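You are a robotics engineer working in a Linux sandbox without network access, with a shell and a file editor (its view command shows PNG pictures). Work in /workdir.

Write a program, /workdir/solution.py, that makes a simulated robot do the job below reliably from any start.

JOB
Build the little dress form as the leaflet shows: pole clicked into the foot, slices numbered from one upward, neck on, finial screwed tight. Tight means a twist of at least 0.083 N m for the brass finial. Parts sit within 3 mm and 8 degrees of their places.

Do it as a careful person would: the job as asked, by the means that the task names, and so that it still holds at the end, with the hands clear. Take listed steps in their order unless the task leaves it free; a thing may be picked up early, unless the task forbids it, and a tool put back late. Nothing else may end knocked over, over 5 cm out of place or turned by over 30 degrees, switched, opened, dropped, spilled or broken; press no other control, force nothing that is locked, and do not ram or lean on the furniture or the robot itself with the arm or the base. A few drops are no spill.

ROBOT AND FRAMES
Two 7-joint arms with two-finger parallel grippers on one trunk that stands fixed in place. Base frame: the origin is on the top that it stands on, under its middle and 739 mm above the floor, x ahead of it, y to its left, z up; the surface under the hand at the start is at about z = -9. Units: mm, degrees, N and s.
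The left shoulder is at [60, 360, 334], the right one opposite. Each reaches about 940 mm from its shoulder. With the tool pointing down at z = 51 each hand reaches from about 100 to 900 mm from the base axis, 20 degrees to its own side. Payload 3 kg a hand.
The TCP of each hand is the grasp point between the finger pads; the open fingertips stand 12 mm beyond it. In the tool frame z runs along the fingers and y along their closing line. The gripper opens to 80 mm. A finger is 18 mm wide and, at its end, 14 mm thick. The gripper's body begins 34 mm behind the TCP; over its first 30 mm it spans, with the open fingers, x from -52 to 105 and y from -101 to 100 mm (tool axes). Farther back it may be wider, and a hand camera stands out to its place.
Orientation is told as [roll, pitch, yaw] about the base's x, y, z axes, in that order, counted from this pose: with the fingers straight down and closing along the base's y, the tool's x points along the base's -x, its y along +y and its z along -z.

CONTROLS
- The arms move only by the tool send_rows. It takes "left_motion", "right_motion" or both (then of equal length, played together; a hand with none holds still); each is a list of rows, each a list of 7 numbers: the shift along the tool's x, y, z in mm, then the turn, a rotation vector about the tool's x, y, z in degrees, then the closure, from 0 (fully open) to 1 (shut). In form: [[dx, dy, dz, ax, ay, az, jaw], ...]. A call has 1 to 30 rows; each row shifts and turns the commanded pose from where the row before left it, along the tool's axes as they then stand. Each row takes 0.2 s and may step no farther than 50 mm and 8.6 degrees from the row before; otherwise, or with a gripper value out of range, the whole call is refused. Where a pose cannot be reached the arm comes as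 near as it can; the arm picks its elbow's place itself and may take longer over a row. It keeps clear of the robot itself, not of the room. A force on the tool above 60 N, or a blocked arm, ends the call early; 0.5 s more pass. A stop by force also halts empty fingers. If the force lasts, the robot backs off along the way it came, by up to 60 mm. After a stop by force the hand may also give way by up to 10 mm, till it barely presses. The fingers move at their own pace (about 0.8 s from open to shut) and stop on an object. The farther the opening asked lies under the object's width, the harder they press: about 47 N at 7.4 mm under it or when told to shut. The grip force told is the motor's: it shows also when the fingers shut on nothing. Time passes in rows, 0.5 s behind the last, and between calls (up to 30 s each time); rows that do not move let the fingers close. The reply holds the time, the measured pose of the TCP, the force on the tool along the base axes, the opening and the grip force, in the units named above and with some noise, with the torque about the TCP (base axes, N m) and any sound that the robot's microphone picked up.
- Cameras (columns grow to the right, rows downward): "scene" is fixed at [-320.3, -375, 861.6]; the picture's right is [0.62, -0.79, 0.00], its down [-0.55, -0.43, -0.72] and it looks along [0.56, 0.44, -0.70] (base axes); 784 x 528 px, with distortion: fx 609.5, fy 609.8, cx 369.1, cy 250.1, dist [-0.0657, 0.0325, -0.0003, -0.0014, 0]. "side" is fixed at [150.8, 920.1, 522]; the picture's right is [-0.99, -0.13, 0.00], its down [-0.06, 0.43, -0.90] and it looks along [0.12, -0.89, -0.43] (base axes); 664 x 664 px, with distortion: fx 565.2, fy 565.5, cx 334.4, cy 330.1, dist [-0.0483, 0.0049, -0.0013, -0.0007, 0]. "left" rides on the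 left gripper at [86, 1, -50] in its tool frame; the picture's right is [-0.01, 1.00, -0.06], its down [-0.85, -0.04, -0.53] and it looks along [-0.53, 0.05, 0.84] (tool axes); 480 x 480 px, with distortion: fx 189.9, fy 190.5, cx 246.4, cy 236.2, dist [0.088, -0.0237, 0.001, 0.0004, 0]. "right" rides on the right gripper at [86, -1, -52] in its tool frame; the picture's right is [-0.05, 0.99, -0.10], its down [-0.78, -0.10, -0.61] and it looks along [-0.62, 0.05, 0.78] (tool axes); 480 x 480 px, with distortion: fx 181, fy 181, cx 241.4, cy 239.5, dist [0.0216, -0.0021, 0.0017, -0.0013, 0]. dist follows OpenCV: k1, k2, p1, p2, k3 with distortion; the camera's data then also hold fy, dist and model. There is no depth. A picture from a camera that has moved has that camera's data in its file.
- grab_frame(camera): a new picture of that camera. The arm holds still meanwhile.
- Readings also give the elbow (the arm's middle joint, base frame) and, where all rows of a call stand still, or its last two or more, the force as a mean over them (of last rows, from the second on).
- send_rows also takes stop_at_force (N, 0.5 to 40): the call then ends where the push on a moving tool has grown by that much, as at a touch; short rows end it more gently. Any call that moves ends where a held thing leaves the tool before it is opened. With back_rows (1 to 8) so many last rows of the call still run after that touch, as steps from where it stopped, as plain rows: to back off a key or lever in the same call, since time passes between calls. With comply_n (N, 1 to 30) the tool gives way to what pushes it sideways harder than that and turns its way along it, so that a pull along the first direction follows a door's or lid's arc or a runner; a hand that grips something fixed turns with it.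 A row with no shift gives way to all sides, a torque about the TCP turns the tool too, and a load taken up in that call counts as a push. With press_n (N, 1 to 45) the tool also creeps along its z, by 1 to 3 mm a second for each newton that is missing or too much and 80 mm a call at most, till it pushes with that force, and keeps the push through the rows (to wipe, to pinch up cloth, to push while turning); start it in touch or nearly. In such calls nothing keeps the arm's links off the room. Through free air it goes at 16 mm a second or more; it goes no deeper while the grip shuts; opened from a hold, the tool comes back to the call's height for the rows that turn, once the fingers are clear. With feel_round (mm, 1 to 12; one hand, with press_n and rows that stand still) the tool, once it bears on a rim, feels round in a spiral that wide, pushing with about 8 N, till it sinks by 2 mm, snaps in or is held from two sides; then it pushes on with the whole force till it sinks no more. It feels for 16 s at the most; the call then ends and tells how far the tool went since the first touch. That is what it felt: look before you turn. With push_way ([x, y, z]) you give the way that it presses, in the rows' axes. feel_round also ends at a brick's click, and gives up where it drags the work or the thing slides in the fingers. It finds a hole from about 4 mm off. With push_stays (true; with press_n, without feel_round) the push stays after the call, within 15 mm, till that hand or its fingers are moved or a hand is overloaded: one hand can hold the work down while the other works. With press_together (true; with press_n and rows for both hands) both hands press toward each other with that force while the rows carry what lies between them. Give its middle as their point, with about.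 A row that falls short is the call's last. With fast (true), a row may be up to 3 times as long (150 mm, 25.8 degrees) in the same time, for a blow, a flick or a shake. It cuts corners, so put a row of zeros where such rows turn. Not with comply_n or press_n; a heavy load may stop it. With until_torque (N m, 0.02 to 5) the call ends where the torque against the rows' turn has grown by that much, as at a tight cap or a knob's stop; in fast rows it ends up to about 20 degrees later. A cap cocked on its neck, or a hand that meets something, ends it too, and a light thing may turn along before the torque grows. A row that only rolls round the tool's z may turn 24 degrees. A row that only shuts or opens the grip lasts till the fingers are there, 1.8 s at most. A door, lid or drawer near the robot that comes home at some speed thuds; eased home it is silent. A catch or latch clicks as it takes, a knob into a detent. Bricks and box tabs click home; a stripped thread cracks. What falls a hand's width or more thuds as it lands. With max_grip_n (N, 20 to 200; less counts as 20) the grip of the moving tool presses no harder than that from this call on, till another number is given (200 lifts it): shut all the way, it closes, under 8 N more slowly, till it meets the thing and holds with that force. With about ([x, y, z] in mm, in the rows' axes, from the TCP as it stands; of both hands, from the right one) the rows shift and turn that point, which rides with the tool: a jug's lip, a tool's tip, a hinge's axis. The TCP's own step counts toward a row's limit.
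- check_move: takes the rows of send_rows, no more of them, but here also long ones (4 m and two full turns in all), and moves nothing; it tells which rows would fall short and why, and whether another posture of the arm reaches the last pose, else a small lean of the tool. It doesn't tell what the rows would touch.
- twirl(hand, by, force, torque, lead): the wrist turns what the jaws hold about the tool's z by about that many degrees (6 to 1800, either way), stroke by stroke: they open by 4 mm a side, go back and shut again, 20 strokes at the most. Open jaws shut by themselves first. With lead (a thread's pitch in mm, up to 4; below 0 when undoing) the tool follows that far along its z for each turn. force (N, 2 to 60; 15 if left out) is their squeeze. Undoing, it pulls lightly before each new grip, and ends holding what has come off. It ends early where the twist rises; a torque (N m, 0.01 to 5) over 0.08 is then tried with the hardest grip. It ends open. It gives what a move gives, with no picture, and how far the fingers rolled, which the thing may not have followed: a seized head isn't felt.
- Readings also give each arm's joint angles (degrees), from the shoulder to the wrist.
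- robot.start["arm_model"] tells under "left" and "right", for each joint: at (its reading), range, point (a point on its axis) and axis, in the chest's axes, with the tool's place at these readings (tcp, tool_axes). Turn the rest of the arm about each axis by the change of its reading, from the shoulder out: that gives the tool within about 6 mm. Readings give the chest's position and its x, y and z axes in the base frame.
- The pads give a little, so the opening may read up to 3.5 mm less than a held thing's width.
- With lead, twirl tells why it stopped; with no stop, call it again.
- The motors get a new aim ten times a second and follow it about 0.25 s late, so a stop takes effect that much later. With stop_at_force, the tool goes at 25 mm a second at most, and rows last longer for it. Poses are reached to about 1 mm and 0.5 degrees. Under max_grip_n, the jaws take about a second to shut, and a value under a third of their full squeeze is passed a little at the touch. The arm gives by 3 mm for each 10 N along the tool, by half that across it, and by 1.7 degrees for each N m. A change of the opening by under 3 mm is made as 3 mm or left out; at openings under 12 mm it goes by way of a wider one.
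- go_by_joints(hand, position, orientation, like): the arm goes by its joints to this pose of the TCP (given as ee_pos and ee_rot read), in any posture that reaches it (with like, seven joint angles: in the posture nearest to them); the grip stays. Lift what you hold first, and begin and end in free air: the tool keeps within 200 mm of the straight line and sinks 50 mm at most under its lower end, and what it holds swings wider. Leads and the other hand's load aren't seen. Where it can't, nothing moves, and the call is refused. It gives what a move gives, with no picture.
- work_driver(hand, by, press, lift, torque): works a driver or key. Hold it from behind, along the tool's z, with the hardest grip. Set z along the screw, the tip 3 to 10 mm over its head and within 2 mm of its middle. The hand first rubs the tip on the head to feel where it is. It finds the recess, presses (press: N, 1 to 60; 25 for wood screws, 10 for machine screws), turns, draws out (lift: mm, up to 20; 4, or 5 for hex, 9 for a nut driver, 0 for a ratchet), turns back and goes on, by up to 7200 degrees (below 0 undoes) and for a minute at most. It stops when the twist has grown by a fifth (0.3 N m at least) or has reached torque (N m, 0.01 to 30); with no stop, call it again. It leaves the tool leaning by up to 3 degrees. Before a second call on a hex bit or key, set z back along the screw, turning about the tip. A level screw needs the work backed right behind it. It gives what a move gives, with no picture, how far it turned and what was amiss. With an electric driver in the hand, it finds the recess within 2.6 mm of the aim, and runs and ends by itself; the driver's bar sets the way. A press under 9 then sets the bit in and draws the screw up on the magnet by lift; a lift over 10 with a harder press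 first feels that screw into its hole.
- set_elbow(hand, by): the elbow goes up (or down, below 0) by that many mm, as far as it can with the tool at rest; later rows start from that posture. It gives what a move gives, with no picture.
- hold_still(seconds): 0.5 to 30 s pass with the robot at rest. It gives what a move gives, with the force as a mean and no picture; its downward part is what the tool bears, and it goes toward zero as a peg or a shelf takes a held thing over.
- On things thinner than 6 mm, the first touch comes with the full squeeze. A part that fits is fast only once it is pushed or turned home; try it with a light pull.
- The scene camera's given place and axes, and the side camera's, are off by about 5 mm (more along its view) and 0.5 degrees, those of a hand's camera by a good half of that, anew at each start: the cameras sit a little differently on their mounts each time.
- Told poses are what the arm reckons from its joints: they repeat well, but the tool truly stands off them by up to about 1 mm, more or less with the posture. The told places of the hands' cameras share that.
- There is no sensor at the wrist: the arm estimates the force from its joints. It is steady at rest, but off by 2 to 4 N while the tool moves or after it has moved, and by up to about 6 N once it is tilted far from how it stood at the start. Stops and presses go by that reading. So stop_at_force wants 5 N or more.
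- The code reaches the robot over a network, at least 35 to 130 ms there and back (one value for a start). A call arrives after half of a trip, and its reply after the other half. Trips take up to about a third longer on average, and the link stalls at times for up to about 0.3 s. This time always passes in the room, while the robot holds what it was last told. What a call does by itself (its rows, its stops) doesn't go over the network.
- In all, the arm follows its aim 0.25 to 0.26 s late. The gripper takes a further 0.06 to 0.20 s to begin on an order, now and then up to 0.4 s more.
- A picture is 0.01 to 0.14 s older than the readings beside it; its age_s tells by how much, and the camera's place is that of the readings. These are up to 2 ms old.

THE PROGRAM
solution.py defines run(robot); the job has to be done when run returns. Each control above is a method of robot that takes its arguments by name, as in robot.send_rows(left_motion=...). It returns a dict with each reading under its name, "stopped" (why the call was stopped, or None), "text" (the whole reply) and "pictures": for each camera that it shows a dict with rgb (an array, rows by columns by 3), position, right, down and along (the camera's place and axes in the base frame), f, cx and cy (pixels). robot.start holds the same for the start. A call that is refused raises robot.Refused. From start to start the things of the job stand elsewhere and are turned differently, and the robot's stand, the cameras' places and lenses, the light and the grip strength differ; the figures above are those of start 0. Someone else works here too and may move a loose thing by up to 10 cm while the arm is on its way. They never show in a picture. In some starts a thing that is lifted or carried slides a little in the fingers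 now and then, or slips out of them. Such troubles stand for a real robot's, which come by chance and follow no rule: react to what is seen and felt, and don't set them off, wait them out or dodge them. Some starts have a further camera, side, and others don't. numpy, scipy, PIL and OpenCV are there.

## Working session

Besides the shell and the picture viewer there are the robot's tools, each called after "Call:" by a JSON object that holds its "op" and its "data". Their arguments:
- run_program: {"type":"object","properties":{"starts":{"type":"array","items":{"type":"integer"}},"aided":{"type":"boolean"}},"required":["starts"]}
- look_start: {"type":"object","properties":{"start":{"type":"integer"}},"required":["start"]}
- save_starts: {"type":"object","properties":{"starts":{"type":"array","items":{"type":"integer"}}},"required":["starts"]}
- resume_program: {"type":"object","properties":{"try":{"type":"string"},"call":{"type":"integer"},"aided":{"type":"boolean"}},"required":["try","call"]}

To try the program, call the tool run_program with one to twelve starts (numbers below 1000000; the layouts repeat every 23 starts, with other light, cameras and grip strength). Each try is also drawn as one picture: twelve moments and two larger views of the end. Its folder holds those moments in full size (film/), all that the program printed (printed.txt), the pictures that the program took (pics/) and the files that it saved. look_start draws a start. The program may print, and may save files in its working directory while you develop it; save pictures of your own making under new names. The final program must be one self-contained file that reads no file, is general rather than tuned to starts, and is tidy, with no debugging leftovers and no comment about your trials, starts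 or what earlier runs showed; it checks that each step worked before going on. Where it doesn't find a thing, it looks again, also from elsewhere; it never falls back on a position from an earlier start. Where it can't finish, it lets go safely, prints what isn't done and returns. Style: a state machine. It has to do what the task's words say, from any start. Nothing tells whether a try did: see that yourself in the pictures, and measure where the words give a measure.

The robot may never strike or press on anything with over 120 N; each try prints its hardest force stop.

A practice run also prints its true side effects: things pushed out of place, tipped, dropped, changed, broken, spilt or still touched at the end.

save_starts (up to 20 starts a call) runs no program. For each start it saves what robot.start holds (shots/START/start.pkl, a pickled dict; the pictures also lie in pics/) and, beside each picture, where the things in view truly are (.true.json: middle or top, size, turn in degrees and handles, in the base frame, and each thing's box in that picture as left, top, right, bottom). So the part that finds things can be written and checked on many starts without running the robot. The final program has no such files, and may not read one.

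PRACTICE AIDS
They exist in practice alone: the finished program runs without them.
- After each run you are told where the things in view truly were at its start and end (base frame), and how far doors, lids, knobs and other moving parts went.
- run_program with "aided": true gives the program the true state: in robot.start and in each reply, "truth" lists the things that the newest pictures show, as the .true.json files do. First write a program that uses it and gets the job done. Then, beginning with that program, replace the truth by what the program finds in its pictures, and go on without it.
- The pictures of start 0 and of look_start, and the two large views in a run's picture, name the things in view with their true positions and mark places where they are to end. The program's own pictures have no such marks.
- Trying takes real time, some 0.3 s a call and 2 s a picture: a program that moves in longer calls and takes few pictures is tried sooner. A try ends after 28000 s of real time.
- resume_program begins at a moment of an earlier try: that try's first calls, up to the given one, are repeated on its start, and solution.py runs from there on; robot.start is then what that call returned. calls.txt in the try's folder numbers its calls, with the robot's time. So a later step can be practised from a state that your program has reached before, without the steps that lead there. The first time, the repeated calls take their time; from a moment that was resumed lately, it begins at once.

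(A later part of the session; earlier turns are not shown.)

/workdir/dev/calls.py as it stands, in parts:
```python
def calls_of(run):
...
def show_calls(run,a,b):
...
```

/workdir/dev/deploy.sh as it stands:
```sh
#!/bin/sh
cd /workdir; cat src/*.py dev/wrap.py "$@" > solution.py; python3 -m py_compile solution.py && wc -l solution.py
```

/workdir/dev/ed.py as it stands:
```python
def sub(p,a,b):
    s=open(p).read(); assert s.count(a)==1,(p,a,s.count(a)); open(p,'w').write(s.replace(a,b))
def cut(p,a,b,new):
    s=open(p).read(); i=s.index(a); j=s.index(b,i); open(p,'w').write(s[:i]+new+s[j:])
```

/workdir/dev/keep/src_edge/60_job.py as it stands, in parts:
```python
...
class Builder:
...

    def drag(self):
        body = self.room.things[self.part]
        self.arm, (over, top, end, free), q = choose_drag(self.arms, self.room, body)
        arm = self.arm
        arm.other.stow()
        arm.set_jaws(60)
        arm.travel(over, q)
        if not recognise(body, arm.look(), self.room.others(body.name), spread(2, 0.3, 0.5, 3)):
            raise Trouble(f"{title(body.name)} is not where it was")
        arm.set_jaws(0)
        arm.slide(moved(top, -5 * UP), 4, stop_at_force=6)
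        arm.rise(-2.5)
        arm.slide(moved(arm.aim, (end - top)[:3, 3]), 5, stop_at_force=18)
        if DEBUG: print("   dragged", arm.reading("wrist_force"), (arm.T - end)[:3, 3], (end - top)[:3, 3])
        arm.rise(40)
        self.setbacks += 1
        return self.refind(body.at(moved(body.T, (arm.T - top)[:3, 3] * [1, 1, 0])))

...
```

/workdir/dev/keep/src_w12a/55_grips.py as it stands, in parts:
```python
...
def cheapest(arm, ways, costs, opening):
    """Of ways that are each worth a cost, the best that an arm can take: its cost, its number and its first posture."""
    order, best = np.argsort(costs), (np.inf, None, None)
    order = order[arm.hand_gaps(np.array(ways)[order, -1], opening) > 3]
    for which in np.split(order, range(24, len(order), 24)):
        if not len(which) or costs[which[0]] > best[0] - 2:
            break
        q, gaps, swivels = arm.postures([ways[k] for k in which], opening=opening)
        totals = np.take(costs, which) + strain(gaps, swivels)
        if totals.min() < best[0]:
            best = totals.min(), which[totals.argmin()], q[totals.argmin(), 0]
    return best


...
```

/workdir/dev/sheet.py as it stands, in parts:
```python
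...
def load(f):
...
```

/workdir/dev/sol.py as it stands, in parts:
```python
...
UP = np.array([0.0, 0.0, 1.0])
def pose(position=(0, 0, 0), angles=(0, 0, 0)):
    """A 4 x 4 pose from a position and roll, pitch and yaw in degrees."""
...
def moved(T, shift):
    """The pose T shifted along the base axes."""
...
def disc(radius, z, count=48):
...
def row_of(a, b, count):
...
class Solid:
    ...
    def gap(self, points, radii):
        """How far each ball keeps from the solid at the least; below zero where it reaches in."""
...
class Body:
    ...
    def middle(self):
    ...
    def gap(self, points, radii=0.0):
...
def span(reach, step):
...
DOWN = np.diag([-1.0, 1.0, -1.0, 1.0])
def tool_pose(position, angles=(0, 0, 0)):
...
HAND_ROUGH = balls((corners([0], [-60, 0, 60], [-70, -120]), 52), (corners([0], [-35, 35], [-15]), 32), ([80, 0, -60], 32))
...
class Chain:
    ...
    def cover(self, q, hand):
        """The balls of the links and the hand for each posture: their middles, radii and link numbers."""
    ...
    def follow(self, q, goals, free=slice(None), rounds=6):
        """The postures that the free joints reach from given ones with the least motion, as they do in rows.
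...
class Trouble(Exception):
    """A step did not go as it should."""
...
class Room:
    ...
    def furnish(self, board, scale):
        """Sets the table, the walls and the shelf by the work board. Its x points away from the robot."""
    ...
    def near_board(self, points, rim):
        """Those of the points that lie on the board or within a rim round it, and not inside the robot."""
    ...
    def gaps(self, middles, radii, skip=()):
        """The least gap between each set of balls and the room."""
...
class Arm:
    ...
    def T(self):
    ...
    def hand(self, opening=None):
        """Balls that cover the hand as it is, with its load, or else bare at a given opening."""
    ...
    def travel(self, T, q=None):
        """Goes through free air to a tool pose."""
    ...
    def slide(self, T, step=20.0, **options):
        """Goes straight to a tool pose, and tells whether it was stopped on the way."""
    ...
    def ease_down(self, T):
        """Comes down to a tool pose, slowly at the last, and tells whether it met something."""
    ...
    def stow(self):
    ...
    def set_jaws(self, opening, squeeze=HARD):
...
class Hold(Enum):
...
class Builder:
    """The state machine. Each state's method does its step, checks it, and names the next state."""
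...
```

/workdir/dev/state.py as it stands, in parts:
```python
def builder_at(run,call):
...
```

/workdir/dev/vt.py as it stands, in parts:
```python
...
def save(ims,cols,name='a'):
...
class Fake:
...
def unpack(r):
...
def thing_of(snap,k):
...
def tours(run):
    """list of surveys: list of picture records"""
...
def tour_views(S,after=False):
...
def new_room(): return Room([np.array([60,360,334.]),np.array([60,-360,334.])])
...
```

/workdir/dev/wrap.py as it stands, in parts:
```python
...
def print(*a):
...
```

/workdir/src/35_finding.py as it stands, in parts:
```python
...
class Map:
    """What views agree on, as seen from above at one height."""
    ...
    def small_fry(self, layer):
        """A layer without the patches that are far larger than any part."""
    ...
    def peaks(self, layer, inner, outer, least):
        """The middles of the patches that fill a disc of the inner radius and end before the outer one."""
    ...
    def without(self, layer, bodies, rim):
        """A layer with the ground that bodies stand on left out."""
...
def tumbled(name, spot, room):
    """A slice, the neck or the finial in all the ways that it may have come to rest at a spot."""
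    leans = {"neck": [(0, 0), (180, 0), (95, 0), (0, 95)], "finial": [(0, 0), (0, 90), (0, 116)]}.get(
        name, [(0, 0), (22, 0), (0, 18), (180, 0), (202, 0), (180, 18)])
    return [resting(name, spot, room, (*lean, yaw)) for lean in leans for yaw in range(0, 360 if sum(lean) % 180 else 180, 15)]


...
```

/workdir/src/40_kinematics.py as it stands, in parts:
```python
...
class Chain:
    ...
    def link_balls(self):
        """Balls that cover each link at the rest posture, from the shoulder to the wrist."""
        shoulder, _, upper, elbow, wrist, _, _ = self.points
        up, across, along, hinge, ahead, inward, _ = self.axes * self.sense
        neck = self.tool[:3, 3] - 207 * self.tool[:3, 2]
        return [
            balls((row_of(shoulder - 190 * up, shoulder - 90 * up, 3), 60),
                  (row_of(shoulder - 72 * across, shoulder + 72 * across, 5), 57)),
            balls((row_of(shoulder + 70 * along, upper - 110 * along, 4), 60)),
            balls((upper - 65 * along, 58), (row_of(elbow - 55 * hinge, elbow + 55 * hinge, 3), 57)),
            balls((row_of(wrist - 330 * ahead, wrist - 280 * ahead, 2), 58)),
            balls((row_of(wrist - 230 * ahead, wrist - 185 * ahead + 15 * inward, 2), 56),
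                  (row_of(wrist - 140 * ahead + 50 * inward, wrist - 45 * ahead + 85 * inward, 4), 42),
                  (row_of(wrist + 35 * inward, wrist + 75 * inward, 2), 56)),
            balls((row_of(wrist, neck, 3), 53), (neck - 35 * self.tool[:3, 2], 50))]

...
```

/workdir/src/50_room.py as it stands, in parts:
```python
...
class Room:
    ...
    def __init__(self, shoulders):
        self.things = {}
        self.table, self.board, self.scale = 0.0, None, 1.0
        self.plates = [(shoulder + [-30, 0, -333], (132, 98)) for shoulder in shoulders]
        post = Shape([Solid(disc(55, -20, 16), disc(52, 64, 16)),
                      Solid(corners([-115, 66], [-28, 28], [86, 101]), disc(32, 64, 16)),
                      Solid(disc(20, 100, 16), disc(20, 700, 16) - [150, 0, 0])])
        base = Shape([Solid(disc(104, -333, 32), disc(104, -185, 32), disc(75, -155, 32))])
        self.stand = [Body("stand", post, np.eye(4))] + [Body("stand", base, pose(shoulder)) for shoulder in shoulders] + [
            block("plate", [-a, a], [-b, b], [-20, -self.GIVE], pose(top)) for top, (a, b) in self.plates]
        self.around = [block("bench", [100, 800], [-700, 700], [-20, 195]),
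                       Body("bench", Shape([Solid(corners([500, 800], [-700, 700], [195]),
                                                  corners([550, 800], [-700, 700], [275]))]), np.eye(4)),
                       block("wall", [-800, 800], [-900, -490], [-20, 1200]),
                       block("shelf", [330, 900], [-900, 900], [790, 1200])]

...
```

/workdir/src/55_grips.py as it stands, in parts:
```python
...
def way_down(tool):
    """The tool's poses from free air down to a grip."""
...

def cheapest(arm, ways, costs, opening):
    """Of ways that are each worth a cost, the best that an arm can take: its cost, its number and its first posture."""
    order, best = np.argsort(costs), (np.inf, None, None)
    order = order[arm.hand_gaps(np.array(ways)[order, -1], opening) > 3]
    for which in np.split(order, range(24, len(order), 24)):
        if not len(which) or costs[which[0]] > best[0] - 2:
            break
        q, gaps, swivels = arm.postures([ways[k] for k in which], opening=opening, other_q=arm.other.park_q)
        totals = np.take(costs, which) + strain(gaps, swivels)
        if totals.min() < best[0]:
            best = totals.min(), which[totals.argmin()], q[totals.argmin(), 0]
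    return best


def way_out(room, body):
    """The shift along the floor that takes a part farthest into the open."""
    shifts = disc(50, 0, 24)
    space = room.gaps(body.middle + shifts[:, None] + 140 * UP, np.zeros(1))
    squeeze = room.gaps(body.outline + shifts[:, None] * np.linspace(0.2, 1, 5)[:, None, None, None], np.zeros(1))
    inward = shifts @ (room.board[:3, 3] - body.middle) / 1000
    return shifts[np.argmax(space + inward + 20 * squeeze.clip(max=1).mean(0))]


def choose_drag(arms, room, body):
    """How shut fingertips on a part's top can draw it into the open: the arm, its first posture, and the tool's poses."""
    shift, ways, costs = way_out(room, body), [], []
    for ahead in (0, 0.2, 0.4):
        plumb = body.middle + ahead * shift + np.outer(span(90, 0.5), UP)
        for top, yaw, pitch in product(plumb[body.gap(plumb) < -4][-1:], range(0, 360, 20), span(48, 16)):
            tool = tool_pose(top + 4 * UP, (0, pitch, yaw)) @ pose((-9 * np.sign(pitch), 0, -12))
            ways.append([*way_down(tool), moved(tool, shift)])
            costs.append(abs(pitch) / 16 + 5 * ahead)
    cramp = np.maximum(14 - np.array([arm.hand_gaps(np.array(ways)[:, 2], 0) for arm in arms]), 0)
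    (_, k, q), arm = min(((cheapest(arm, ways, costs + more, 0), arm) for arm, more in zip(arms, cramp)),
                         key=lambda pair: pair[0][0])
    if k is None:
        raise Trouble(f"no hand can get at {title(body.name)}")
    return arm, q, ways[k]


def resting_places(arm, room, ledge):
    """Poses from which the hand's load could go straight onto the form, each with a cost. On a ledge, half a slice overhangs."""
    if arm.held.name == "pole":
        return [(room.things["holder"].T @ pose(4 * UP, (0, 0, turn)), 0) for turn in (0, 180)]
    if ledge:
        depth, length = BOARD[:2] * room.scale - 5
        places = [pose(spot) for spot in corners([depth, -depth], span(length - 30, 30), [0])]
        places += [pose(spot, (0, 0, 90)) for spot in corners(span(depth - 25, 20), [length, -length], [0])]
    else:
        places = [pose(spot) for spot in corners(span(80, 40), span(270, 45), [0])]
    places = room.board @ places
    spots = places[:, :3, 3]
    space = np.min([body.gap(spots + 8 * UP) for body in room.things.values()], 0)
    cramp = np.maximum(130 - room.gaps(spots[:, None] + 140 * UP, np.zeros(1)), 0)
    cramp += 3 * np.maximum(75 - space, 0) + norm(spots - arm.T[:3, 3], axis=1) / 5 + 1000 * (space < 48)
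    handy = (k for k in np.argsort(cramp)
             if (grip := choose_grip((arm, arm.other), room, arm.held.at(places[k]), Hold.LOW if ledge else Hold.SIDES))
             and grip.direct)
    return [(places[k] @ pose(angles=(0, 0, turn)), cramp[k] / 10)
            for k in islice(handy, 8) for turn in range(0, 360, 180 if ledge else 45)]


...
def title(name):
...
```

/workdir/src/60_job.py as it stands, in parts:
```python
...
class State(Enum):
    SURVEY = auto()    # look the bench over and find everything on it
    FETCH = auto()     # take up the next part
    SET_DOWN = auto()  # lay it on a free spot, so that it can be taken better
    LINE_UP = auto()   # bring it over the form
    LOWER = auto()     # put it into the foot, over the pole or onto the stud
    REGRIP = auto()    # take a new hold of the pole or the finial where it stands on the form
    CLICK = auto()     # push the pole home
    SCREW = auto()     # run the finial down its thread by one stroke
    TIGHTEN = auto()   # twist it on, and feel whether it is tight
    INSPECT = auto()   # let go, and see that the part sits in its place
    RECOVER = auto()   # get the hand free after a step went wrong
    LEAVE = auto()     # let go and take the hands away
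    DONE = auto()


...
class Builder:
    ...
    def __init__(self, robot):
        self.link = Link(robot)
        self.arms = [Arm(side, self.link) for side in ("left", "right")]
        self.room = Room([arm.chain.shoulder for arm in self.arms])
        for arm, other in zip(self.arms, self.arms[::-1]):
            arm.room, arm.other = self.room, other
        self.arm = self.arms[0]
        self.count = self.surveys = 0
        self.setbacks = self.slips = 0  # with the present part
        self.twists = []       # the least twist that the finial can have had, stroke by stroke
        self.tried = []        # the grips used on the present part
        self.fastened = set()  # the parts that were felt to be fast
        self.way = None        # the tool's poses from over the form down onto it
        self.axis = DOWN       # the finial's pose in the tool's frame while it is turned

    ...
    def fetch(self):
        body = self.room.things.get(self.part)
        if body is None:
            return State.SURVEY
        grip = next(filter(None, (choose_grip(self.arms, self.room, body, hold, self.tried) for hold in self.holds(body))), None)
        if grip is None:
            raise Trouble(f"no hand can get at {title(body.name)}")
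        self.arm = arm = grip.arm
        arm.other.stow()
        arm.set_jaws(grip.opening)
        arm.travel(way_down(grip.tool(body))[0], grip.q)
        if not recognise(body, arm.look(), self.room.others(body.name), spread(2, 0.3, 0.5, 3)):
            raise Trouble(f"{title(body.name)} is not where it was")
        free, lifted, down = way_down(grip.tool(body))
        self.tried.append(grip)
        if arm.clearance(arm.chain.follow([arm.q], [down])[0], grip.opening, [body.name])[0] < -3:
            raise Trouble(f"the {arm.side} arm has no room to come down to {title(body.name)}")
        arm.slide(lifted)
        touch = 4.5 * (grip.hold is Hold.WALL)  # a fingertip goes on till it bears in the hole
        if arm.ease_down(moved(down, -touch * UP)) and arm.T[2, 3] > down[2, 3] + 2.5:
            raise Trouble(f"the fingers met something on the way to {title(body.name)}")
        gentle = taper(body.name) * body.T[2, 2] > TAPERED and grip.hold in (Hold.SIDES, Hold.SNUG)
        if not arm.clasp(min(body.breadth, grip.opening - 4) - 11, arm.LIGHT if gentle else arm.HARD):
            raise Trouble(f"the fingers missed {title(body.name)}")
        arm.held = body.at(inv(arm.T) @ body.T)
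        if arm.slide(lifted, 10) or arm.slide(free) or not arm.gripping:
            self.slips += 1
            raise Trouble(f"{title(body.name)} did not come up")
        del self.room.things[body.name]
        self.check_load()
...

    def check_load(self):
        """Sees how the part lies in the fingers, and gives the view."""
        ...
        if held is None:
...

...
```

```bash
cd /workdir && cp dev/keep/src_w12a/55_grips.py src/ && python3 - <<'E'
exec(open('dev/ed.py').read())
sub('src/55_grips.py','def cheapest(arm, ways, costs, opening):','def cheapest(arm, ways, costs, opening, skip=(), other_q=None):')
sub('src/55_grips.py','[order, -1], opening) > 3]','[order, -1], opening, skip) > 3]')
sub('src/55_grips.py','[ways[k] for k in which], opening=opening)','[ways[k] for k in which], opening=opening, skip=skip, other_q=other_q)')
sub('src/55_grips.py','''def resting_places(arm, room, ledge):''','''def way_out(room, body):
    """The shift along the floor that takes a part farthest into the open without running it into anything."""
    shifts = disc(50, 0, 24)
    space = room.gaps(body.middle + shifts[:, None] + 140 * UP, np.zeros(1))
    squeeze = [room.gaps(body.outline + share * shifts[:, None], np.zeros(1), [body.name]) for share in (0.3, 0.65, 1)]
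    inward = shifts @ (room.board[:3, 3] - body.middle) / 1000
    return shifts[np.argmax(space + inward + 7 * np.minimum(squeeze, 1).sum(0))]


def choose_drag(arms, room, body):
    """How shut fingertips on a part's top can draw it into the open: the arm, its first posture, and the tool's poses."""
    shift, ways, costs = way_out(room, body), [], []
    for ahead in (0, 0.15, 0.3):
        plumb = body.middle + ahead * shift + np.outer(span(50, 0.5), UP)
        for top, pitch, yaw in product(plumb[body.gap(plumb) < -4][-1:] + 4 * UP, span(48, 16), range(0, 360, 20)):
            tool = tool_pose(top, (0, pitch, yaw)) @ pose((9 * np.sign(pitch), 0, -12))
            ways.append([*way_down(tool), moved(tool, shift)])
            costs.append(abs(pitch) / 16 + 5 * ahead)
    choices = [(*cheapest(arm, ways, costs, 0, [body.name], arm.other.park_q), arm) for arm in arms]
    _, k, q, arm = min(choices, key=lambda choice: choice[0])
    if k is None or body.middle[2] > room.board[2, 3] + 45:
        raise Trouble(f"no hand can get at {title(body.name)}")
    return arm, q, ways[k]


def resting_places(arm, room, ledge):''')
J='src/60_job.py'
sub(J,'''    SET_DOWN = auto()  #''','''    DRAG = auto()      # draw it into the open, if the fingers cannot get round it
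    SET_DOWN = auto()  #''')
sub(J,'self.setbacks = self.slips = 0  # with the present part','self.setbacks = self.slips = self.balks = 0  # with the present part')
sub(J,'''        self.setbacks = self.slips = 0
''','''        self.setbacks = self.slips = self.balks = 0
''')
sub(J,'''        if grip is None:
            raise Trouble(f"no hand can get at {title(body.name)}")
''','''        if grip is None or self.balks > 1:
            return State.DRAG
''')
sub(J,'''        self.tried.append(grip)
''','''        self.tried.append(grip)
        self.balks += 1
''')
sub(J,'''            raise Trouble(f"the fingers met something on the way to {title(body.name)}")
''','''            raise Trouble(f"the hand was stopped on the way down to {title(body.name)}")
        self.balks = 0
''')
sub(J,'''    def check_load(self):''','''    def drag(self):
        body, self.balks = self.room.things[self.part], 0
        arm, q, (free, lifted, down, goal) = choose_drag(self.arms, self.room, body)
        self.arm, shift = arm, (goal - down)[:3, 3]
        arm.other.stow()
        arm.set_jaws(0, arm.LIGHT)
        arm.travel(free, q)
        if arm.slide(lifted) or not arm.ease_down(moved(down, -7 * UP)) or abs(arm.T[2, 3] - down[2, 3]) > 5:
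            raise Trouble(f"the fingertips did not come down on {title(body.name)}")
        arm.slide(moved(arm.aim, shift), 3, press_n=9, push_way=(-arm.aim[2, :3]).tolist())
        arm.aim = arm.T
        body.T = moved(body.T, (arm.T - down)[:3, 3] * [1, 1, 0])
        self.setbacks += 1
        return State.RECOVER

    def check_load(self):''')
E
./py <<'E'
B=builder_at('069_start1122',45); b=B.room.things[7]
for a in B.arms: B.link.readings[a.side+'_joint angles']=a.park_q
t=time.time(); a,q,w=choose_drag(B.arms,B.room,b); print(time.time()-t,b.middle,a.side,q,w[2][:3,3],(w[3]-w[2])[:3,3],Rotation.from_matrix((w[2]@DOWN)[:3,:3]).as_euler('xyz',degrees=True))
qq=a.chain.follow([q],[w[2]])[0]; del B.room.things[7]; print(why(a,qq,0))
E
dev/deploy.sh dev/res1122.py
```

```text
1.356048583984375 [ 178.76 -346.25    8.02] left [  71.2    53.99    0.     72.43   32.62   68.51 -125.05] [ 190.47 -338.75   31.46] [43.3 25.   0. ] [  0. -32. 180.]
[(8, 'stand', 6, [187.0, -339.0, 94.0]), (11, 'board', 6, [303.0, -341.0, 28.0])]
2161 solution.py
```

Call:
{"op": "resume_program", "data": {"try": "066_start1122", "call": 235, "aided": true}}

```text
start 1122: the program ran to its end; ended at 643 s after 116 calls; force stops 0; side effects: none; picture: runs/070_start1122/film.png
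truly, at the start (base frame, mm): iron foot middle [331.0, 14.0, 31.0], turned -114.0 degrees; number one slice middle [284.0, -158.0, 10.0], turned -104.0 degrees; number two slice middle [257.0, 183.0, 10.0], turned 86.0 degrees; number three slice middle [104.0, -51.0, 4.0], turned -142.0 degrees; number four slice middle [507.0, 298.0, 10.0], turned 65.0 degrees; number five slice middle [432.0, -34.0, 10.0], turned 3.0 degrees; number six slice middle [439.0, 70.0, 10.0], turned 109.0 degrees; number seven slice middle [203.0, -320.0, 10.0], turned -89.0 degrees; number eight slice middle [371.0, -257.0, 10.0], turned -55.0 degrees; wooden neck middle [390.0, 321.0, 11.0], turned 98.0 degrees; flat pole middle [397.0, -125.0, 94.0], turned 76.0 degrees; brass finial middle [306.0, 331.0, 17.0], turned 9.0 degrees; leaflet middle [595.0, -76.0, 129.0], turned -105.0 degrees; blue work board middle [332.0, 3.0, 11.0], turned -104.0 degrees; orange t-shirt middle [426.0, 516.0, 27.0], its own corners (two of the hem, then the upper outer ends) [[430.0, 480.0, 3.0], [440.0, 505.0, -3.0], [522.0, 552.0, -3.0], [320.0, 513.0, -3.0]], the middle of its top edge [418.0, 563.0, -2.0], 21% lying open
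truly, at the end (base frame, mm): iron foot middle [331.0, 14.0, 31.0], turned -114.0 degrees; number one slice middle [332.0, 14.0, 67.0], turned -111.0 degrees; number two slice middle [331.0, 14.0, 83.0], turned 66.0 degrees; number three slice middle [331.0, 14.0, 99.0], turned -114.0 degrees; number four slice middle [332.0, 14.0, 114.0], turned 68.0 degrees; number five slice middle [331.0, 14.0, 130.0], turned 63.0 degrees; number six slice middle [331.0, 14.0, 146.0], turned 63.0 degrees; number seven slice middle [332.0, 14.0, 162.0], turned -113.0 degrees; number eight slice middle [371.0, -257.0, 10.0], turned -55.0 degrees; wooden neck middle [391.0, 321.0, 11.0], turned 98.0 degrees; flat pole middle [331.0, 14.0, 126.0], turned 66.0 degrees; brass finial middle [306.0, 331.0, 17.0], turned 9.0 degrees; blue work board middle [332.0, 3.0, 11.0], turned -104.0 degrees; leaflet middle [595.0, -76.0, 129.0], turned -105.0 degrees
FETCH: the hand was stopped on the way down to slice 7
DRAG: no clear way for the left arm
DRAG: no clear way for the left arm
LINE_UP: the right arm was refused its way
Not done: slice 8, the neck, the finial
```

```bash
cd /workdir && grep -v -E "reads|load [0-9]|slice [0-9] \[|guess" runs/070_start1122/log.txt | cut -c1-150; ./py <<'E' | cut -c1-260 | grep "drag" | head -30
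show_calls('070_start1122',22,190)
E
```

```text
survey 7 call 221 pic 0 t 375.3
   eyes [array([ 1.32, -1.2 ,  3.25]), array([ 1.23, -0.32, -1.96])] scale 1.051 cpu 34 {7: 5}
   err mean [ 0.29  0.44 -0.33] max [1.08 1.07 0.85]
fetch 7 call 244 pic 10 t 417.8
   recognise 7 0.68
   ! 249 send_rows ['left hand out of reach, approached as far as the arm can: row 2 (row 2: the arm would meet']
   ! 250 send_rows ['left hand out of reach, approached as far as the arm can: row 2 (row 2: the arm would meet']
FETCH: the hand was stopped on the way down to slice 7
recover 7 call 250 pic 11 t 459.5
   ! 252 send_rows ['the left forearm leant on something, up to 31 N', 'stopped in row 1 (left hand): the arm was blocked (forearm on something outsid
   recognise 7 0.68
fetch 7 call 254 pic 12 t 465.0
drag 7 call 254 pic 12 t 465.0
DRAG: no clear way for the left arm
recover 7 call 255 pic 12 t 471.1
   recognise 7 0.78
fetch 7 call 259 pic 13 t 484.0
drag 7 call 259 pic 13 t 484.0
DRAG: no clear way for the left arm
recover 7 call 260 pic 13 t 490.0
   recognise 7 0.81
fetch 7 call 264 pic 14 t 502.8
drag 7 call 264 pic 14 t 502.8
   ! 271 send_rows ['stopped in row 4 (left hand): the force on the tool changed by as much as was asked; the c']
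recover 7 call 272 pic 14 t 525.0
   recognise 7 0.4
survey 7 call 276 pic 15 t 529.4
   eyes [array([ 1.59, -0.81,  3.14]), array([ 0.93, -0.18, -1.63])] scale 1.050 cpu 31 {7: 6}
   err mean [ 0.17  0.35 -0.12] max [0.93 1.25 1.07]
fetch 7 call 299 pic 25 t 570.2
   recognise 7 0.9
   held right [ -2.89   0.68 -22.41] [  0.6 -43.2  -0.4] w 54.4 tool [ 229.2 -319.8   70.6] [ 6.  40.1 44.6]
line_up 7 call 309 pic 27 t 615.0
   !refused 311 go_by_joints it found no way there; nothing moved
   !refused 313 go_by_joints it found no way there; nothing moved
   !refused 315 go_by_joints it found no way there; nothing moved
   !refused 317 go_by_joints it found no way there; nothing moved
   !refused 319 go_by_joints it found no way there; nothing moved
   !refused 321 go_by_joints it found no way there; nothing moved
   !refused 322 go_by_joints it found no way there; nothing moved
   !refused 324 go_by_joints it found no way there; nothing moved
   held right [ -2.89   0.68 -22.41] [  0.6 -43.2  -0.4] w 54.1 tool [312.3 -79.6 480.1] [ 0.2  0.2 44.7]
   hover off [ -22.89 -100.59  251.78] form [331.58  14.22   3.11] 63.9 [[331.0, 14.0, 31.0], -114.0]
LINE_UP: the right arm was refused its way
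recover 7 call 324 pic 27 t 624.8
line_up 7 call 325 pic 27 t 626.5
   form 0.65 tip 0.43 [-0.93 -0.18  0.01]
   held right [ -2.64   0.79 -22.79] [  1.7 -43.7  -0.9] w 54.1 tool [339.8  30.7 240.4] [-1.3 43.6 62.5]
   hover off [-0.22 -0.17 11.63] form [331.54  15.51   3.1 ] 62.6 [[331.0, 14.0, 31.0], -114.0]
lower 7 call 329 pic 28 t 632.0
   ! 331 send_rows ['stopped in row 10 (right hand): the force on the tool changed by as much as was asked; the']
   lowered 19.4 [0. 0.] off [-0.16  0.37]
   lowered 36.4 [0. 0.] off [0.16 0.6 ]
inspect 7 call 334 pic 28 t 640.0
   mounted 7 0.86 [-1.04  0.31  0.3 ]
Not done: slice 8, the neck, the finial
34 drag send_r l (3, [0.0, 0.0, 0.0, 0.0, 0.0, 0.0], 1.0) {'max_grip_n': 20} [193.3, -338.0, 50.9] [-4.2, -23.3, -145.0] F [1.1, 0.1, 2.2] Tz -0.02 w 0.0   t 471.1
39 drag send_r l (3, [0.0, 0.0, 0.0, 0.0, 0.0, 0.0], 1.0) {'max_grip_n': 20} [193.3, -338.0, 90.4] [-4.2, -23.3, -144.9] F [0.4, 0.6, 1.4] Tz -0.06 w 0.0   t 490.0
44 drag send_r l (3, [0.0, 0.0, 0.0, 0.0, 0.0, 0.0], 1.0) {'max_grip_n': 20} [193.4, -337.9, 130.5] [-4.2, -23.3, -144.9] F [0.3, 2.1, 1.0] Tz 0.07 w 0.0   t 509.1
45 drag go_by_ l   [202.6, -304.2, 198.4] [-0.2, 0.0, -165.6] F [1.1, 0.2, 0.3] Tz -0.08 w 0.0   t 512.7
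46 drag go_by_ l   [222.1, -358.8, 124.3] [-4.2, -23.4, -144.9] F [0.4, 2.3, 1.8] Tz 0.13 w 0.0   t 514.3
47 drag go_by_ l   [205.6, -338.8, 89.6] [-0.1, -32.0, 179.9] F [1.5, 0.4, 1.1] Tz 0.03 w 0.0   t 516.4
48 drag send_r l (2, [0.0, -0.0, 30.0, -0.0, -0.0, 0.0], 1.0)  [190.7, -338.2, 64.1] [-0.2, -32.0, -180.0] F [0.7, 2.3, 1.9] Tz 0.13 w 0.0   t 517.4
49 drag send_r l (7, [18.0, 0.0, 28.8, 0.0, -0.0, -0.0], 1.0) {'stop_at_force': 7} [190.5, -339.1, 32.1] [-0.2, -32.0, -179.9] F [-0.7, 1.5, 6.4] Tz 0.25 w 0.0   t 519.4
50 drag send_r l (4, [2.6, 0.0, 4.2, -0.0, -0.0, -0.0], 1.0) {'stop_at_force': 7} [190.7, -339.5, 32.1] [-0.3, -32.0, -179.9] F [-0.5, 1.9, 4.0] Tz 0.25 w 0.0 stopped in row 4 (left hand):   t 521.0
51 drag send_r l (17, [36.8, -25.0, -22.8, 0.0, 0.0, -0.0], 1.0) {'press_n': 9, 'push_way': [0.5299192642332049, 0.004440349158779281, 0.8480364713229539]} [234.0, -315.2, 33.2] [0.4, -32.0, 179.7] F [0.3, -2.2, 9.4] Tz 0.1 w 0.0   t 525.0
```

```bash
cd /workdir && ./py <<'E' | cut -c1-520
C=calls_of('070_start1122')
for i in (26,28,29,30,31,32):
    r=C[i][2]; print(i,[l for l in r['text'].split('\n') if 'reach' in l or 'leant' in l or 'stopped' in l],r['left_ee_pos'],r['left_joint angles'],r['left_elbow'],r['right_joint angles'],r['right_wrist_force'])
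    B=builder_at('070_start1122',i+1); a=B.arms[0]
    print('    ',why(a,a.q[None],72))
for i in (89,90,92,105):
    print(i,C[i][0],{k:np.round(v) if k!='hand' else v for k,v in C[i][1].items()}, C[i][2] if isinstance(C[i][2],str) else C[i][2]['right_joint angles'])
B=builder_at('070_start1122',90); a=B.arms[1]; print(why(a,np.array(C[90][1]['like'])[None],None), a.chain.low,a.chain.high)
E
```

```text
26 [] [203.2, -333.6, 74.5] [57.6, 48.5, 20.2, 90.7, 13.7, 40.9, -85.2] [190.1, 100.9, 485.0] [0.7, -25.4, 0.6, 127.3, 0.2, 78.0, 1.2] [-0.3, 1.1, 0.0]
     [(7, 'other', 4, 0), (16, 'stand', 6, [195.0, -344.0, 135.0])]
28 ["left hand out of reach, approached as far as the arm can: row 2 (row 2: the arm would meet the robot's body; short by 7.0 mm and 0.0 degrees)"] [193.1, -337.5, 52.7] [59.0, 51.2, 19.9, 89.5, 13.0, 39.3, -84.3] [188.0, 93.2, 472.1] [0.7, -25.4, 0.6, 127.3, 0.2, 78.0, 1.2] [-0.4, 1.0, 0.0]
     [(4, 'stand', 6, [184.0, -348.0, 113.0]), (4, 'other', 4, 0)]
29 ["left hand out of reach, approached as far as the arm can: row 2 (row 2: the arm would meet the robot's body; short by 5.0 mm and 0.0 degrees)"] [192.4, -338.0, 48.5] [59.1, 51.8, 19.8, 89.1, 12.9, 39.1, -84.4] [187.9, 90.8, 469.0] [0.7, -25.4, 0.6, 127.3, 0.2, 78.0, 1.2] [-0.3, 1.1, -0.1]
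     [(5, 'stand', 6, [184.0, -348.0, 109.0]), (6, 'other', 4, 0)]
30 [] [192.5, -338.0, 48.5] [59.1, 51.8, 19.8, 89.1, 12.9, 39.1, -84.4] [187.9, 90.8, 469.0] [0.7, -25.4, 0.6, 127.3, 0.2, 78.0, 1.2] [-0.4, 1.1, 0.0]
     [(5, 'stand', 6, [184.0, -348.0, 109.0]), (6, 'other', 4, 0)]
31 ['the left forearm leant on something, up to 31 N', 'stopped in row 1 (left hand): the arm was blocked (forearm on something outside); the commanded pose is now the measured one'] [193.5, -337.9, 51.1] [22.4, 95.0, 80.3, 84.4, -74.9, 64.8, -44.1] [319.1, 164.9, 293.2] [0.7, -25.4, 0.6, 127.3, 0.2, 78.0, 1.2] [0.6, 0.8, -0.1]
     [(-13, 'form', 4, [352.0, -3.0, 260.0]), (6, 'stand', 6, [185.0, -348.0, 111.0])]
32 [] [193.4, -338.0, 51.1] [22.5, 94.9, 80.3, 84.4, -74.8, 64.8, -44.1] [319.1, 164.9, 293.2] [0.7, -25.4, 0.6, 127.3, 0.2, 78.0, 1.2] [0.7, 0.8, 0.0]
     [(-13, 'form', 4, [351.0, -4.0, 260.0]), (5, 'stand', 6, [184.0, -349.0, 112.0])]
89 go_by_joints {'hand': 'right', 'position': array([ 301., -112.,  181.]), 'orientation': array([ 0.,  0., 45.]), 'like': array([ 46., -19.,   0., 165.,   0.,  34.,   1.])} [44.8, -19.0, 1.1, 165.0, 1.0, 34.1, 0.4]
90 go_by_joints {'hand': 'right', 'position': array([295., -61., 242.]), 'orientation': array([  -1.,   43., -116.]), 'like': array([ 62., -24.,   0., 162., 122.,   2.,  57.])} it found no way there; nothing moved
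92 go_by_joints {'hand': 'right', 'position': array([295., -61., 242.]), 'orientation': array([  -1.,   43., -116.]), 'like': array([ 62., -24.,   0., 162., 122.,   2.,  57.])} it found no way there; nothing moved
105 go_by_joints {'hand': 'right', 'position': array([350.,  31., 242.]), 'orientation': array([-0., 43., 64.]), 'like': array([ 56.,  22.,   0., 101.,  -6.,  99.,  -7.])} [56.7, 22.4, -0.6, 100.9, -5.9, 99.7, -6.9]
[(26, 'form', 6, [321.0, -9.0, 228.0]), (40, 'stand', 6, [267.0, -118.0, 295.0])] [-164.  -99. -164.    6. -164.  -33. -209.] [164.  99. 164. 174. 164. 179. 119.]
```

```bash
cd /workdir && ls runs/*/self.pkl; ./py <<'E' | cut -c1-200
import glob
st,out=pickle.load(open(glob.glob('/workdir/runs/*/self.pkl')[-1],'rb'))
B=Builder(Fake(unpack(st))); B.room.around=[]
rows=[]
for side,kind,q,oq,t,short in out:
    a=B.arms[side=='right']; m,r,l=a.chain.cover(q[None],a.hand(80))
    th,sz,tl=a.other.chain.cover(oq[None],HAND_ROUGH)
    ap=cdist(m[0],th[0])-r[:,None]-sz; i=np.unravel_index(ap.argmin(),ap.shape)
    base=B.room.stand[1+(side=='left')].gap(m[0],r); own=B.room.stand[1+(side=='right')].gap(m[0][l>=3],r[l>=3])
    far,near=l>=5,l<=1; o=norm(m[0,far,None]-m[0,None,near],axis=-1)-r[far,None]-r[near]
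    if kind!='post': rows.append((kind,bool(t and 'meet' in t[0]),round(ap.min()),int(l[i[0]]),int(tl[i[1]]),round(base.min()),round(o.min()),round(own.min())))
print([r[1:6] for r in sorted(rows) if r[0]=='other'and r[1]]); x=[r[2:6] for r in sorted(rows) if r[0]=='other'and not r[1]]; print(x[:11]); print(x[11:22]); print(x[22:33])
print([r[6:] for r in sorted(rows) if r[0]=='own'and r[1]]); print(sorted(r[6:] for r in sorted(rows) if r[0]=='own'and not r[1]))
for run,calls in (('070_start1122',(26,28,29,31)),('069_start1122',(28,29,31,38,39,41))):
  for i in calls:
    B=builder_at(run,i+1); a=B.arms[0]; m,r,l=a.chain.cover(a.q[None],a.hand(72)); th,sz,tl=a.other.chain.cover(a.other.q[None],HAND_ROUGH)
    ap=cdist(m[0],th[0])-r[:,None]-sz; base=B.room.stand[2].gap(m[0],r)
    print(i,a.T[2,3],'other by link',[round(ap[l==k].min()) for k in (4,5,6)],'base',[round(base[l==k].min()) for k in (4,5,6)])
E
```

```text
runs/018_start0/self.pklTraceback (most recent call last):
  File "/tmp/t_18038.py", line 13, in <module>
    far,near=l>=5,l<=1; o=norm(m[0,far,None]-m[0,None,near],axis=-1)-r[far,None]-r[near]
                               ~~~~~~~~~~~~~^~~~~~~~~~~~~~~
ValueError: operands could not be broadcast together with shapes (101,1,3) (12,1,3) 
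```

```bash
cd /workdir && cat > dev/guard.py <<'E'
import glob
st,out=pickle.load(open(glob.glob('/workdir/runs/*/self.pkl')[-1],'rb'))
B=Builder(Fake(unpack(st))); B.room.around=[]
rows=[]
for side,kind,q,oq,t,short in out:
    a=B.arms[side=='right']; m,r,l=a.chain.cover(q[None],a.hand(80))
    th,sz,tl=a.other.chain.cover(oq[None],HAND_ROUGH)
    ap=cdist(m[0],th[0])-r[:,None]-sz; i=np.unravel_index(ap.argmin(),ap.shape)
    base=B.room.stand[1+(side=='left')].gap(m[0],r); own=B.room.stand[1+(side=='right')].gap(m[0][l>=3],r[l>=3])
    far,near=l>=5,l<=1; o=cdist(m[0][far],m[0][near])-r[far,None]-r[near]
    if kind!='post': rows.append((kind,bool(t and 'meet' in t[0]),round(ap.min()),int(l[i[0]]),int(tl[i[1]]),round(base.min()),round(o.min()),round(own.min())))
print([r[2:6] for r in sorted(rows) if r[0]=='other'and r[1]]); x=[r[2:6] for r in sorted(rows) if r[0]=='other'and not r[1]]; print(x[:11]); print(x[11:22]); print(x[22:33])
print([r[6:] for r in sorted(rows) if r[0]=='own'and r[1]]); print(sorted(r[6:] for r in sorted(rows) if r[0]=='own'and not r[1]))
for run,calls in (('070_start1122',(26,28,29,31)),('069_start1122',(28,29,31,38,39,41))):
  for i in calls:
    B=builder_at(run,i+1); a=B.arms[0]; m,r,l=a.chain.cover(a.q[None],a.hand(72)); th,sz,tl=a.other.chain.cover(a.other.q[None],HAND_ROUGH)
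    ap=cdist(m[0],th[0])-r[:,None]-sz; base=B.room.stand[2].gap(m[0],r); k=np.unravel_index(ap.argmin(),ap.shape)
    print(i,a.T[2,3],'other by link',[round(ap[l==k].min()) for k in (4,5,6)],'base',[round(base[l==k].min()) for k in (4,5,6)],m[0][k[0]],th[0][k[1]])
E
./py < dev/guard.py | cut -c1-300
```

```text
[(4, 5, 0, 1), (7, 5, 0, 1), (8, 5, 0, -4), (10, 4, 0, -4), (10, 4, 0, 4), (14, 5, 0, -6), (15, 4, 0, 6), (20, 4, 0, -4), (20, 5, 0, -1), (24, 6, 0, -9), (25, 5, 0, -1), (31, 6, 0, -10), (33, 4, 0, 5), (37, 5, 0, -1), (37, 6, 0, -6), (38, 6, 0, -6), (39, 6, 0, -5), (42, 6, 0, -3), (43, 6, 0, -1), (4
[(0, 5, 0, 9), (0, 5, 0, 16), (1, 4, 0, 10), (1, 5, 0, -1), (6, 4, 0, 25), (7, 4, 0, 40), (8, 4, 0, 15), (11, 4, 0, 8)]
[]
[]
[]
[(60, 40), (77, 52), (79, 62), (79, 100), (80, 53), (81, 41), (83, 96), (85, 39), (85, 39), (86, 40), (88, 40), (90, 51), (91, 63), (93, 41), (94, 41), (94, 43), (95, 40), (105, 45), (106, 45), (110, 41), (110, 67), (110, 91), (113, 45), (114, 76), (115, 45), (115, 94), (116, 42), (116, 51), (118, 4
26 74.5 other by link [16, 92, 60] base [67, 93, 16] [ 177.87 -254.86  296.72] [  58.94 -287.92  333.9 ]
28 52.7 other by link [13, 90, 51] base [43, 71, 4] [ 166.47 -258.46  274.45] [  58.94 -287.92  333.9 ]
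29 48.5 other by link [16, 92, 53] base [53, 68, 5] [ 166.79 -259.16  270.13] [  58.94 -287.92  333.9 ]
31 51.1 other by link [87, 104, 53] base [77, 74, 6] [ 185.5  -348.22  111.46] [  59.79 -359.92  143.9 ]
28 51.5 other by link [14, 91, 52] base [42, 70, 5] [ 166.96 -258.57  273.27] [  59.06 -287.92  333.9 ]
29 50.4 other by link [15, 91, 52] base [42, 70, 5] [ 166.91 -258.48  272.25] [  59.06 -287.92  333.9 ]
31 54.4 other by link [13, 90, 51] base [44, 72, 5] [ 166.92 -258.16  275.54] [  59.06 -287.92  333.9 ]
38 51.6 other by link [14, 91, 51] base [42, 70, 4] [ 165.74 -256.27  272.67] [  59.06 -287.92  333.9 ]
39 44.8 other by link [18, 95, 54] base [51, 67, 5] [ 166.77 -256.25  265.82] [  59.06 -287.92  333.9 ]
41 49.4 other by link [15, 92, 52] base [41, 69, 4] [ 166.32 -256.47  270.91] [  59.06 -287.92  333.9 ]
```

```bash
cd /workdir && python3 - <<'E'
exec(open('dev/ed.py').read())
sub('src/40_kinematics.py','''                  (row_of(shoulder - 72 * across, shoulder + 72 * across, 5), 57)),''','''                  (row_of(shoulder - 72 * across, shoulder + 72 * across, 5), 57),
                  (row_of(shoulder - 55 * across, shoulder + 55 * across, 2) - 60 * up, 57)),''')
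sub('src/60_job.py','''        arm.slide(lifted)
        touch = 4.5 * (grip.hold is Hold.WALL)  # a fingertip goes on till it bears in the hole
        if arm.ease_down(moved(down, -touch * UP)) and arm.T[2, 3] > down[2, 3] + 2.5:''','''        touch = 4.5 * (grip.hold is Hold.WALL)  # a fingertip goes on till it bears in the hole
        if (arm.slide(lifted) or arm.ease_down(moved(down, -touch * UP))) and arm.T[2, 3] > down[2, 3] + 2.5:''')
sub('src/35_finding.py','''        name, [(0, 0), (22, 0), (0, 18), (180, 0), (202, 0), (180, 18)])''','''        name, [(0, 0), (22, 0), (0, 18), (180, 0), (202, 0), (180, 18), (90, 0)])''')
E
./py < dev/guard.py | cut -c1-200; ./py <<'E'
S=tours('064_start1111')
for k in (1,2,3,4):
    V,T=tour_views(S[k],after=True); sn=S[k][0]['after']
    room=new_room(); room.furnish(sn['board'],sn['scale']); room.things={n:thing_of(sn,n) for n in sn['things'] if not isinstance(n,tuple)}
    layout=Map(V,room.board[2,3]+10); warm=layout.without(layout.small_fry(layout.warm),room.things.values(),5)
    for size in ((22,45,.45),(11,20,.3)):
        p=layout.peaks(warm,*size); print(k,size,room.near_board(p,190)[:8,:2].tolist(),[x[:2].tolist() for x in p if x[1]<-200 and x[0]<120])
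save([np.dstack([255*layout.warm]*3).astype('u1')],1)
E
```

```text
[(-3, 5, 0, 1), (1, 5, 0, 1), (2, 4, 0, -4), (3, 4, 0, 4), (8, 5, 0, -4), (14, 4, 0, -10), (14, 5, 0, -6), (15, 4, 0, 6), (17, 4, 0, -4), (20, 5, 0, -1), (24, 6, 0, -9), (25, 5, 0, -1), (33, 4, 0, 5),
[(-36, 5, 0, 9), (-24, 4, 0, 10), (-17, 5, 0, -1), (-11, 5, 0, 16), (-8, 4, 0, 40), (3, 4, 0, 8), (5, 4, 0, 25), (8, 4, 0, 15)]
[]
[]
[]
[(60, 40), (77, 52), (79, 62), (79, 100), (80, 41), (80, 53), (83, 96), (85, 39), (85, 39), (86, 40), (87, 63), (88, 40), (89, 41), (90, 51), (94, 41), (94, 43), (95, 40), (105, 45), (106, 45), (107, 
26 74.5 other by link [16, 87, 60] base [67, 93, 16] [ 177.87 -254.86  296.72] [  58.94 -287.92  333.9 ]
28 52.7 other by link [4, 78, 51] base [43, 71, 4] [ 166.47 -258.46  274.45] [  59.14 -304.92  273.9 ]
29 48.5 other by link [4, 79, 53] base [53, 68, 5] [ 166.79 -259.16  270.13] [  59.14 -304.92  273.9 ]
31 51.1 other by link [76, 103, 53] base [77, 74, 6] [ 185.5  -348.22  111.46] [  59.79 -359.92  143.9 ]
28 51.5 other by link [4, 78, 52] base [42, 70, 5] [ 166.96 -258.57  273.27] [  59.24 -304.92  273.9 ]
29 50.4 other by link [4, 78, 52] base [42, 70, 5] [ 166.91 -258.48  272.25] [  59.24 -304.92  273.9 ]
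31 54.4 other by link [4, 78, 51] base [44, 72, 5] [ 166.92 -258.16  275.54] [  59.24 -304.92  273.9 ]
38 51.6 other by link [4, 78, 51] base [42, 70, 4] [ 165.74 -256.27  272.67] [  59.24 -304.92  273.9 ]
39 44.8 other by link [5, 81, 54] base [51, 67, 5] [ 166.77 -256.25  265.82] [  59.24 -304.92  273.9 ]
41 49.4 other by link [5, 79, 52] base [41, 69, 4] [ 166.32 -256.47  270.91] [  59.24 -304.92  273.9 ]
1 (22, 45, 0.45) [[92.5, -137.5]] []
1 (11, 20, 0.3) [[30.0, -222.5], [62.5, -160.0], [67.5, -110.0], [115.0, -167.5], [120.0, -115.0]] [[30.0, -222.5]]
2 (22, 45, 0.45) [[92.5, -140.0]] []
2 (11, 20, 0.3) [[30.0, -220.0], [62.5, -160.0], [115.0, -170.0], [67.5, -107.5], [120.0, -115.0]] [[30.0, -220.0]]
3 (22, 45, 0.45) [[92.5, -137.5]] []
3 (11, 20, 0.3) [[30.0, -220.0], [62.5, -160.0], [115.0, -165.0], [120.0, -115.0], [67.5, -110.0]] [[30.0, -220.0]]
4 (22, 45, 0.45) [[90.0, -137.5]] []
4 (11, 20, 0.3) [[30.0, -220.0], [62.5, -160.0], [115.0, -167.5], [120.0, -115.0], [67.5, -110.0]] [[30.0, -220.0]]
```

```bash
cd /workdir && ./py <<'E' | cut -c1-200
import glob
st,out=pickle.load(open(glob.glob('/workdir/runs/*/self.pkl')[-1],'rb'))
B=Builder(Fake(unpack(st))); B.room.around=[]
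def rep(a,q,oq,hit):
    m,r,l=a.chain.cover(q[None],a.hand(80)); th,sz,tl=a.other.chain.cover(oq[None],HAND_ROUGH)
    ap=cdist(m[0],th[0])-r[:,None]-sz; base=B.room.stand[1+(a.side=='left')].gap(m[0],r)
    if ap[:,8:10].min()<16: print(a.side,hit,'old',round(ap[:,:8].min()),'new',ap[:,8:10].min(0).round(),'base',round(base.min()))
for side,kind,q,oq,t,short in out:
    if kind=='other': rep(B.arms[side=='right'],q,oq,bool(t and 'meet' in t[0]))
B=builder_at('069_start1122',29); rep(B.arms[0],B.arms[0].q,B.arms[1].q,'case')
E
```

```text
right True old 10 new [105.   3.] base 4
right False old 0 new [ 62. -36.] base 9
right True old 10 new [109.   2.] base -4
right False old 11 new [97.  3.] base 8
right False old 8 new [106.   9.] base 15
right False old 6 new [68.  5.] base 25
right True old 4 new [63.  1.] base 1
left True old 14 new [53. 14.] base -6
left False old 7 new [76. -8.] base 40
left True old 8 new [108.  14.] base -4
left False old 0 new [ 42. -11.] base 16
left True old 31 new [66. 14.] base -10
left True old 7 new [35. -3.] base 1
left False old 1 new [ 40. -24.] base 10
left False old 1 new [ 40. -17.] base -1
left case old 14 new [76.  4.] base 5
```

```bash
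cd /workdir && cp dev/keep/src_w12a/40_kinematics.py src/ && python3 - <<'E'
exec(open('dev/ed.py').read())
sub('src/50_room.py','disc(104, -333, 32), disc(104, -185, 32), disc(75, -155, 32)','disc(109, -333, 32), disc(109, -183, 32), disc(78, -151, 32)')
E
cat dev/feas.py; sed -n '/^def leaflet_guesses/,/^def likeliest/p' src/35_finding.py
```

```text
for s in map(int,sys.argv[1:]):
    link,room,L,R,T=layout_room(s); f=room.things.pop('foot'); out=[]; t=time.time()
    for i,k in enumerate(ORDER):
        room.things['form']=Body('form',form_shape(i),f.T,f.scale)
        if k not in room.things: out.append(f'{k}?'); continue
        b=room.things[k]
        try:
            g=choose_grip((L,R),room,b); c=choose_grip.cost
            if g is None: raise Trouble()
            if c>9:
                out.append(f"{k}:{g.arm.side[0]} c{c:.0f} tilt{tilt_of(g.pads):.0f} skew{wrap(np.degrees(np.arctan2(-g.pads[0,1],g.pads[1,1])),180):.0f} sh{g.pads[0,3]:.0f} sw{g.q[2]:.0f}"+(' RELAY' if np.isinf(mount_costs(g.arm,room.things['form'],[b.at(inv(g.tool(b))@b.T)],g.opening)[0]) else ''))
        except Trouble as e: out.append(f'{k}:NONE {b.T[:2,3].round()} {yaw_of(b.T):.0f}')
        del room.things[k]
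    print(s,'%.0fs'%(time.time()-t),out)
def leaflet_guesses(views, room):
    """The leaflet's face where it was last seen, and at several distances beyond the board."""
    if "leaflet" in room.things:
        yield Body("sheet", SHAPES["sheet"], room.things["leaflet"].T)
    for beyond in (28, 40, 16, 52, 64, 76, 88):
        sheet = Body("sheet", SHAPES["sheet"], room.board @ pose(BOARD * [1, 0, -1] * room.scale + [beyond, 0, 0]))
        sweep(sheet, views, [], span(6, 3), [0], [0], [0], [0], span(9, 0.75))
        sweep(sheet, views, [], span(6, 3), span(198, 3), [0], [0], [0], span(1.5, 0.75))
        yield sheet


def find_leaflet(views, room):
    """Other edges run like the leaflet's foot, so it has to fit well all round."""
    found = []
    for sheet in leaflet_guesses(views, room):
        found.append((fit([sheet], views, [spread(5, 1, (0.05, 1), 2)])[0], Body("leaflet", SHAPES["leaflet"], sheet.T)))
        if found[-1][0] > 0.8:
            break
    return likeliest(found, 0.65)


def find_clutter(views, room):
    """Low mounds over whatever large, warm-coloured things lie beside the board."""
    layout = Map(views, room.table + 25)
    beside = np.abs(apply(inv(room.board), layout.points)[..., 1]) < 630
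    mounds = []
    for patch in layout.patches(layout.bulk(layout.warm * beside, 55)):
        rim = cv2.convexHull(patch[:, :2].astype(np.float32))[:, 0]
        mounds.append(Body("clutter", Shape([Solid(np.c_[rim, np.zeros(len(rim))], np.c_[
            0.55 * rim + 0.45 * patch[:, :2].mean(0), np.full(len(rim), 95)])]), pose((0, 0, room.table))))
    return {("clutter", k): mound for k, mound in enumerate(mounds)}


def likeliest(found, least):
```

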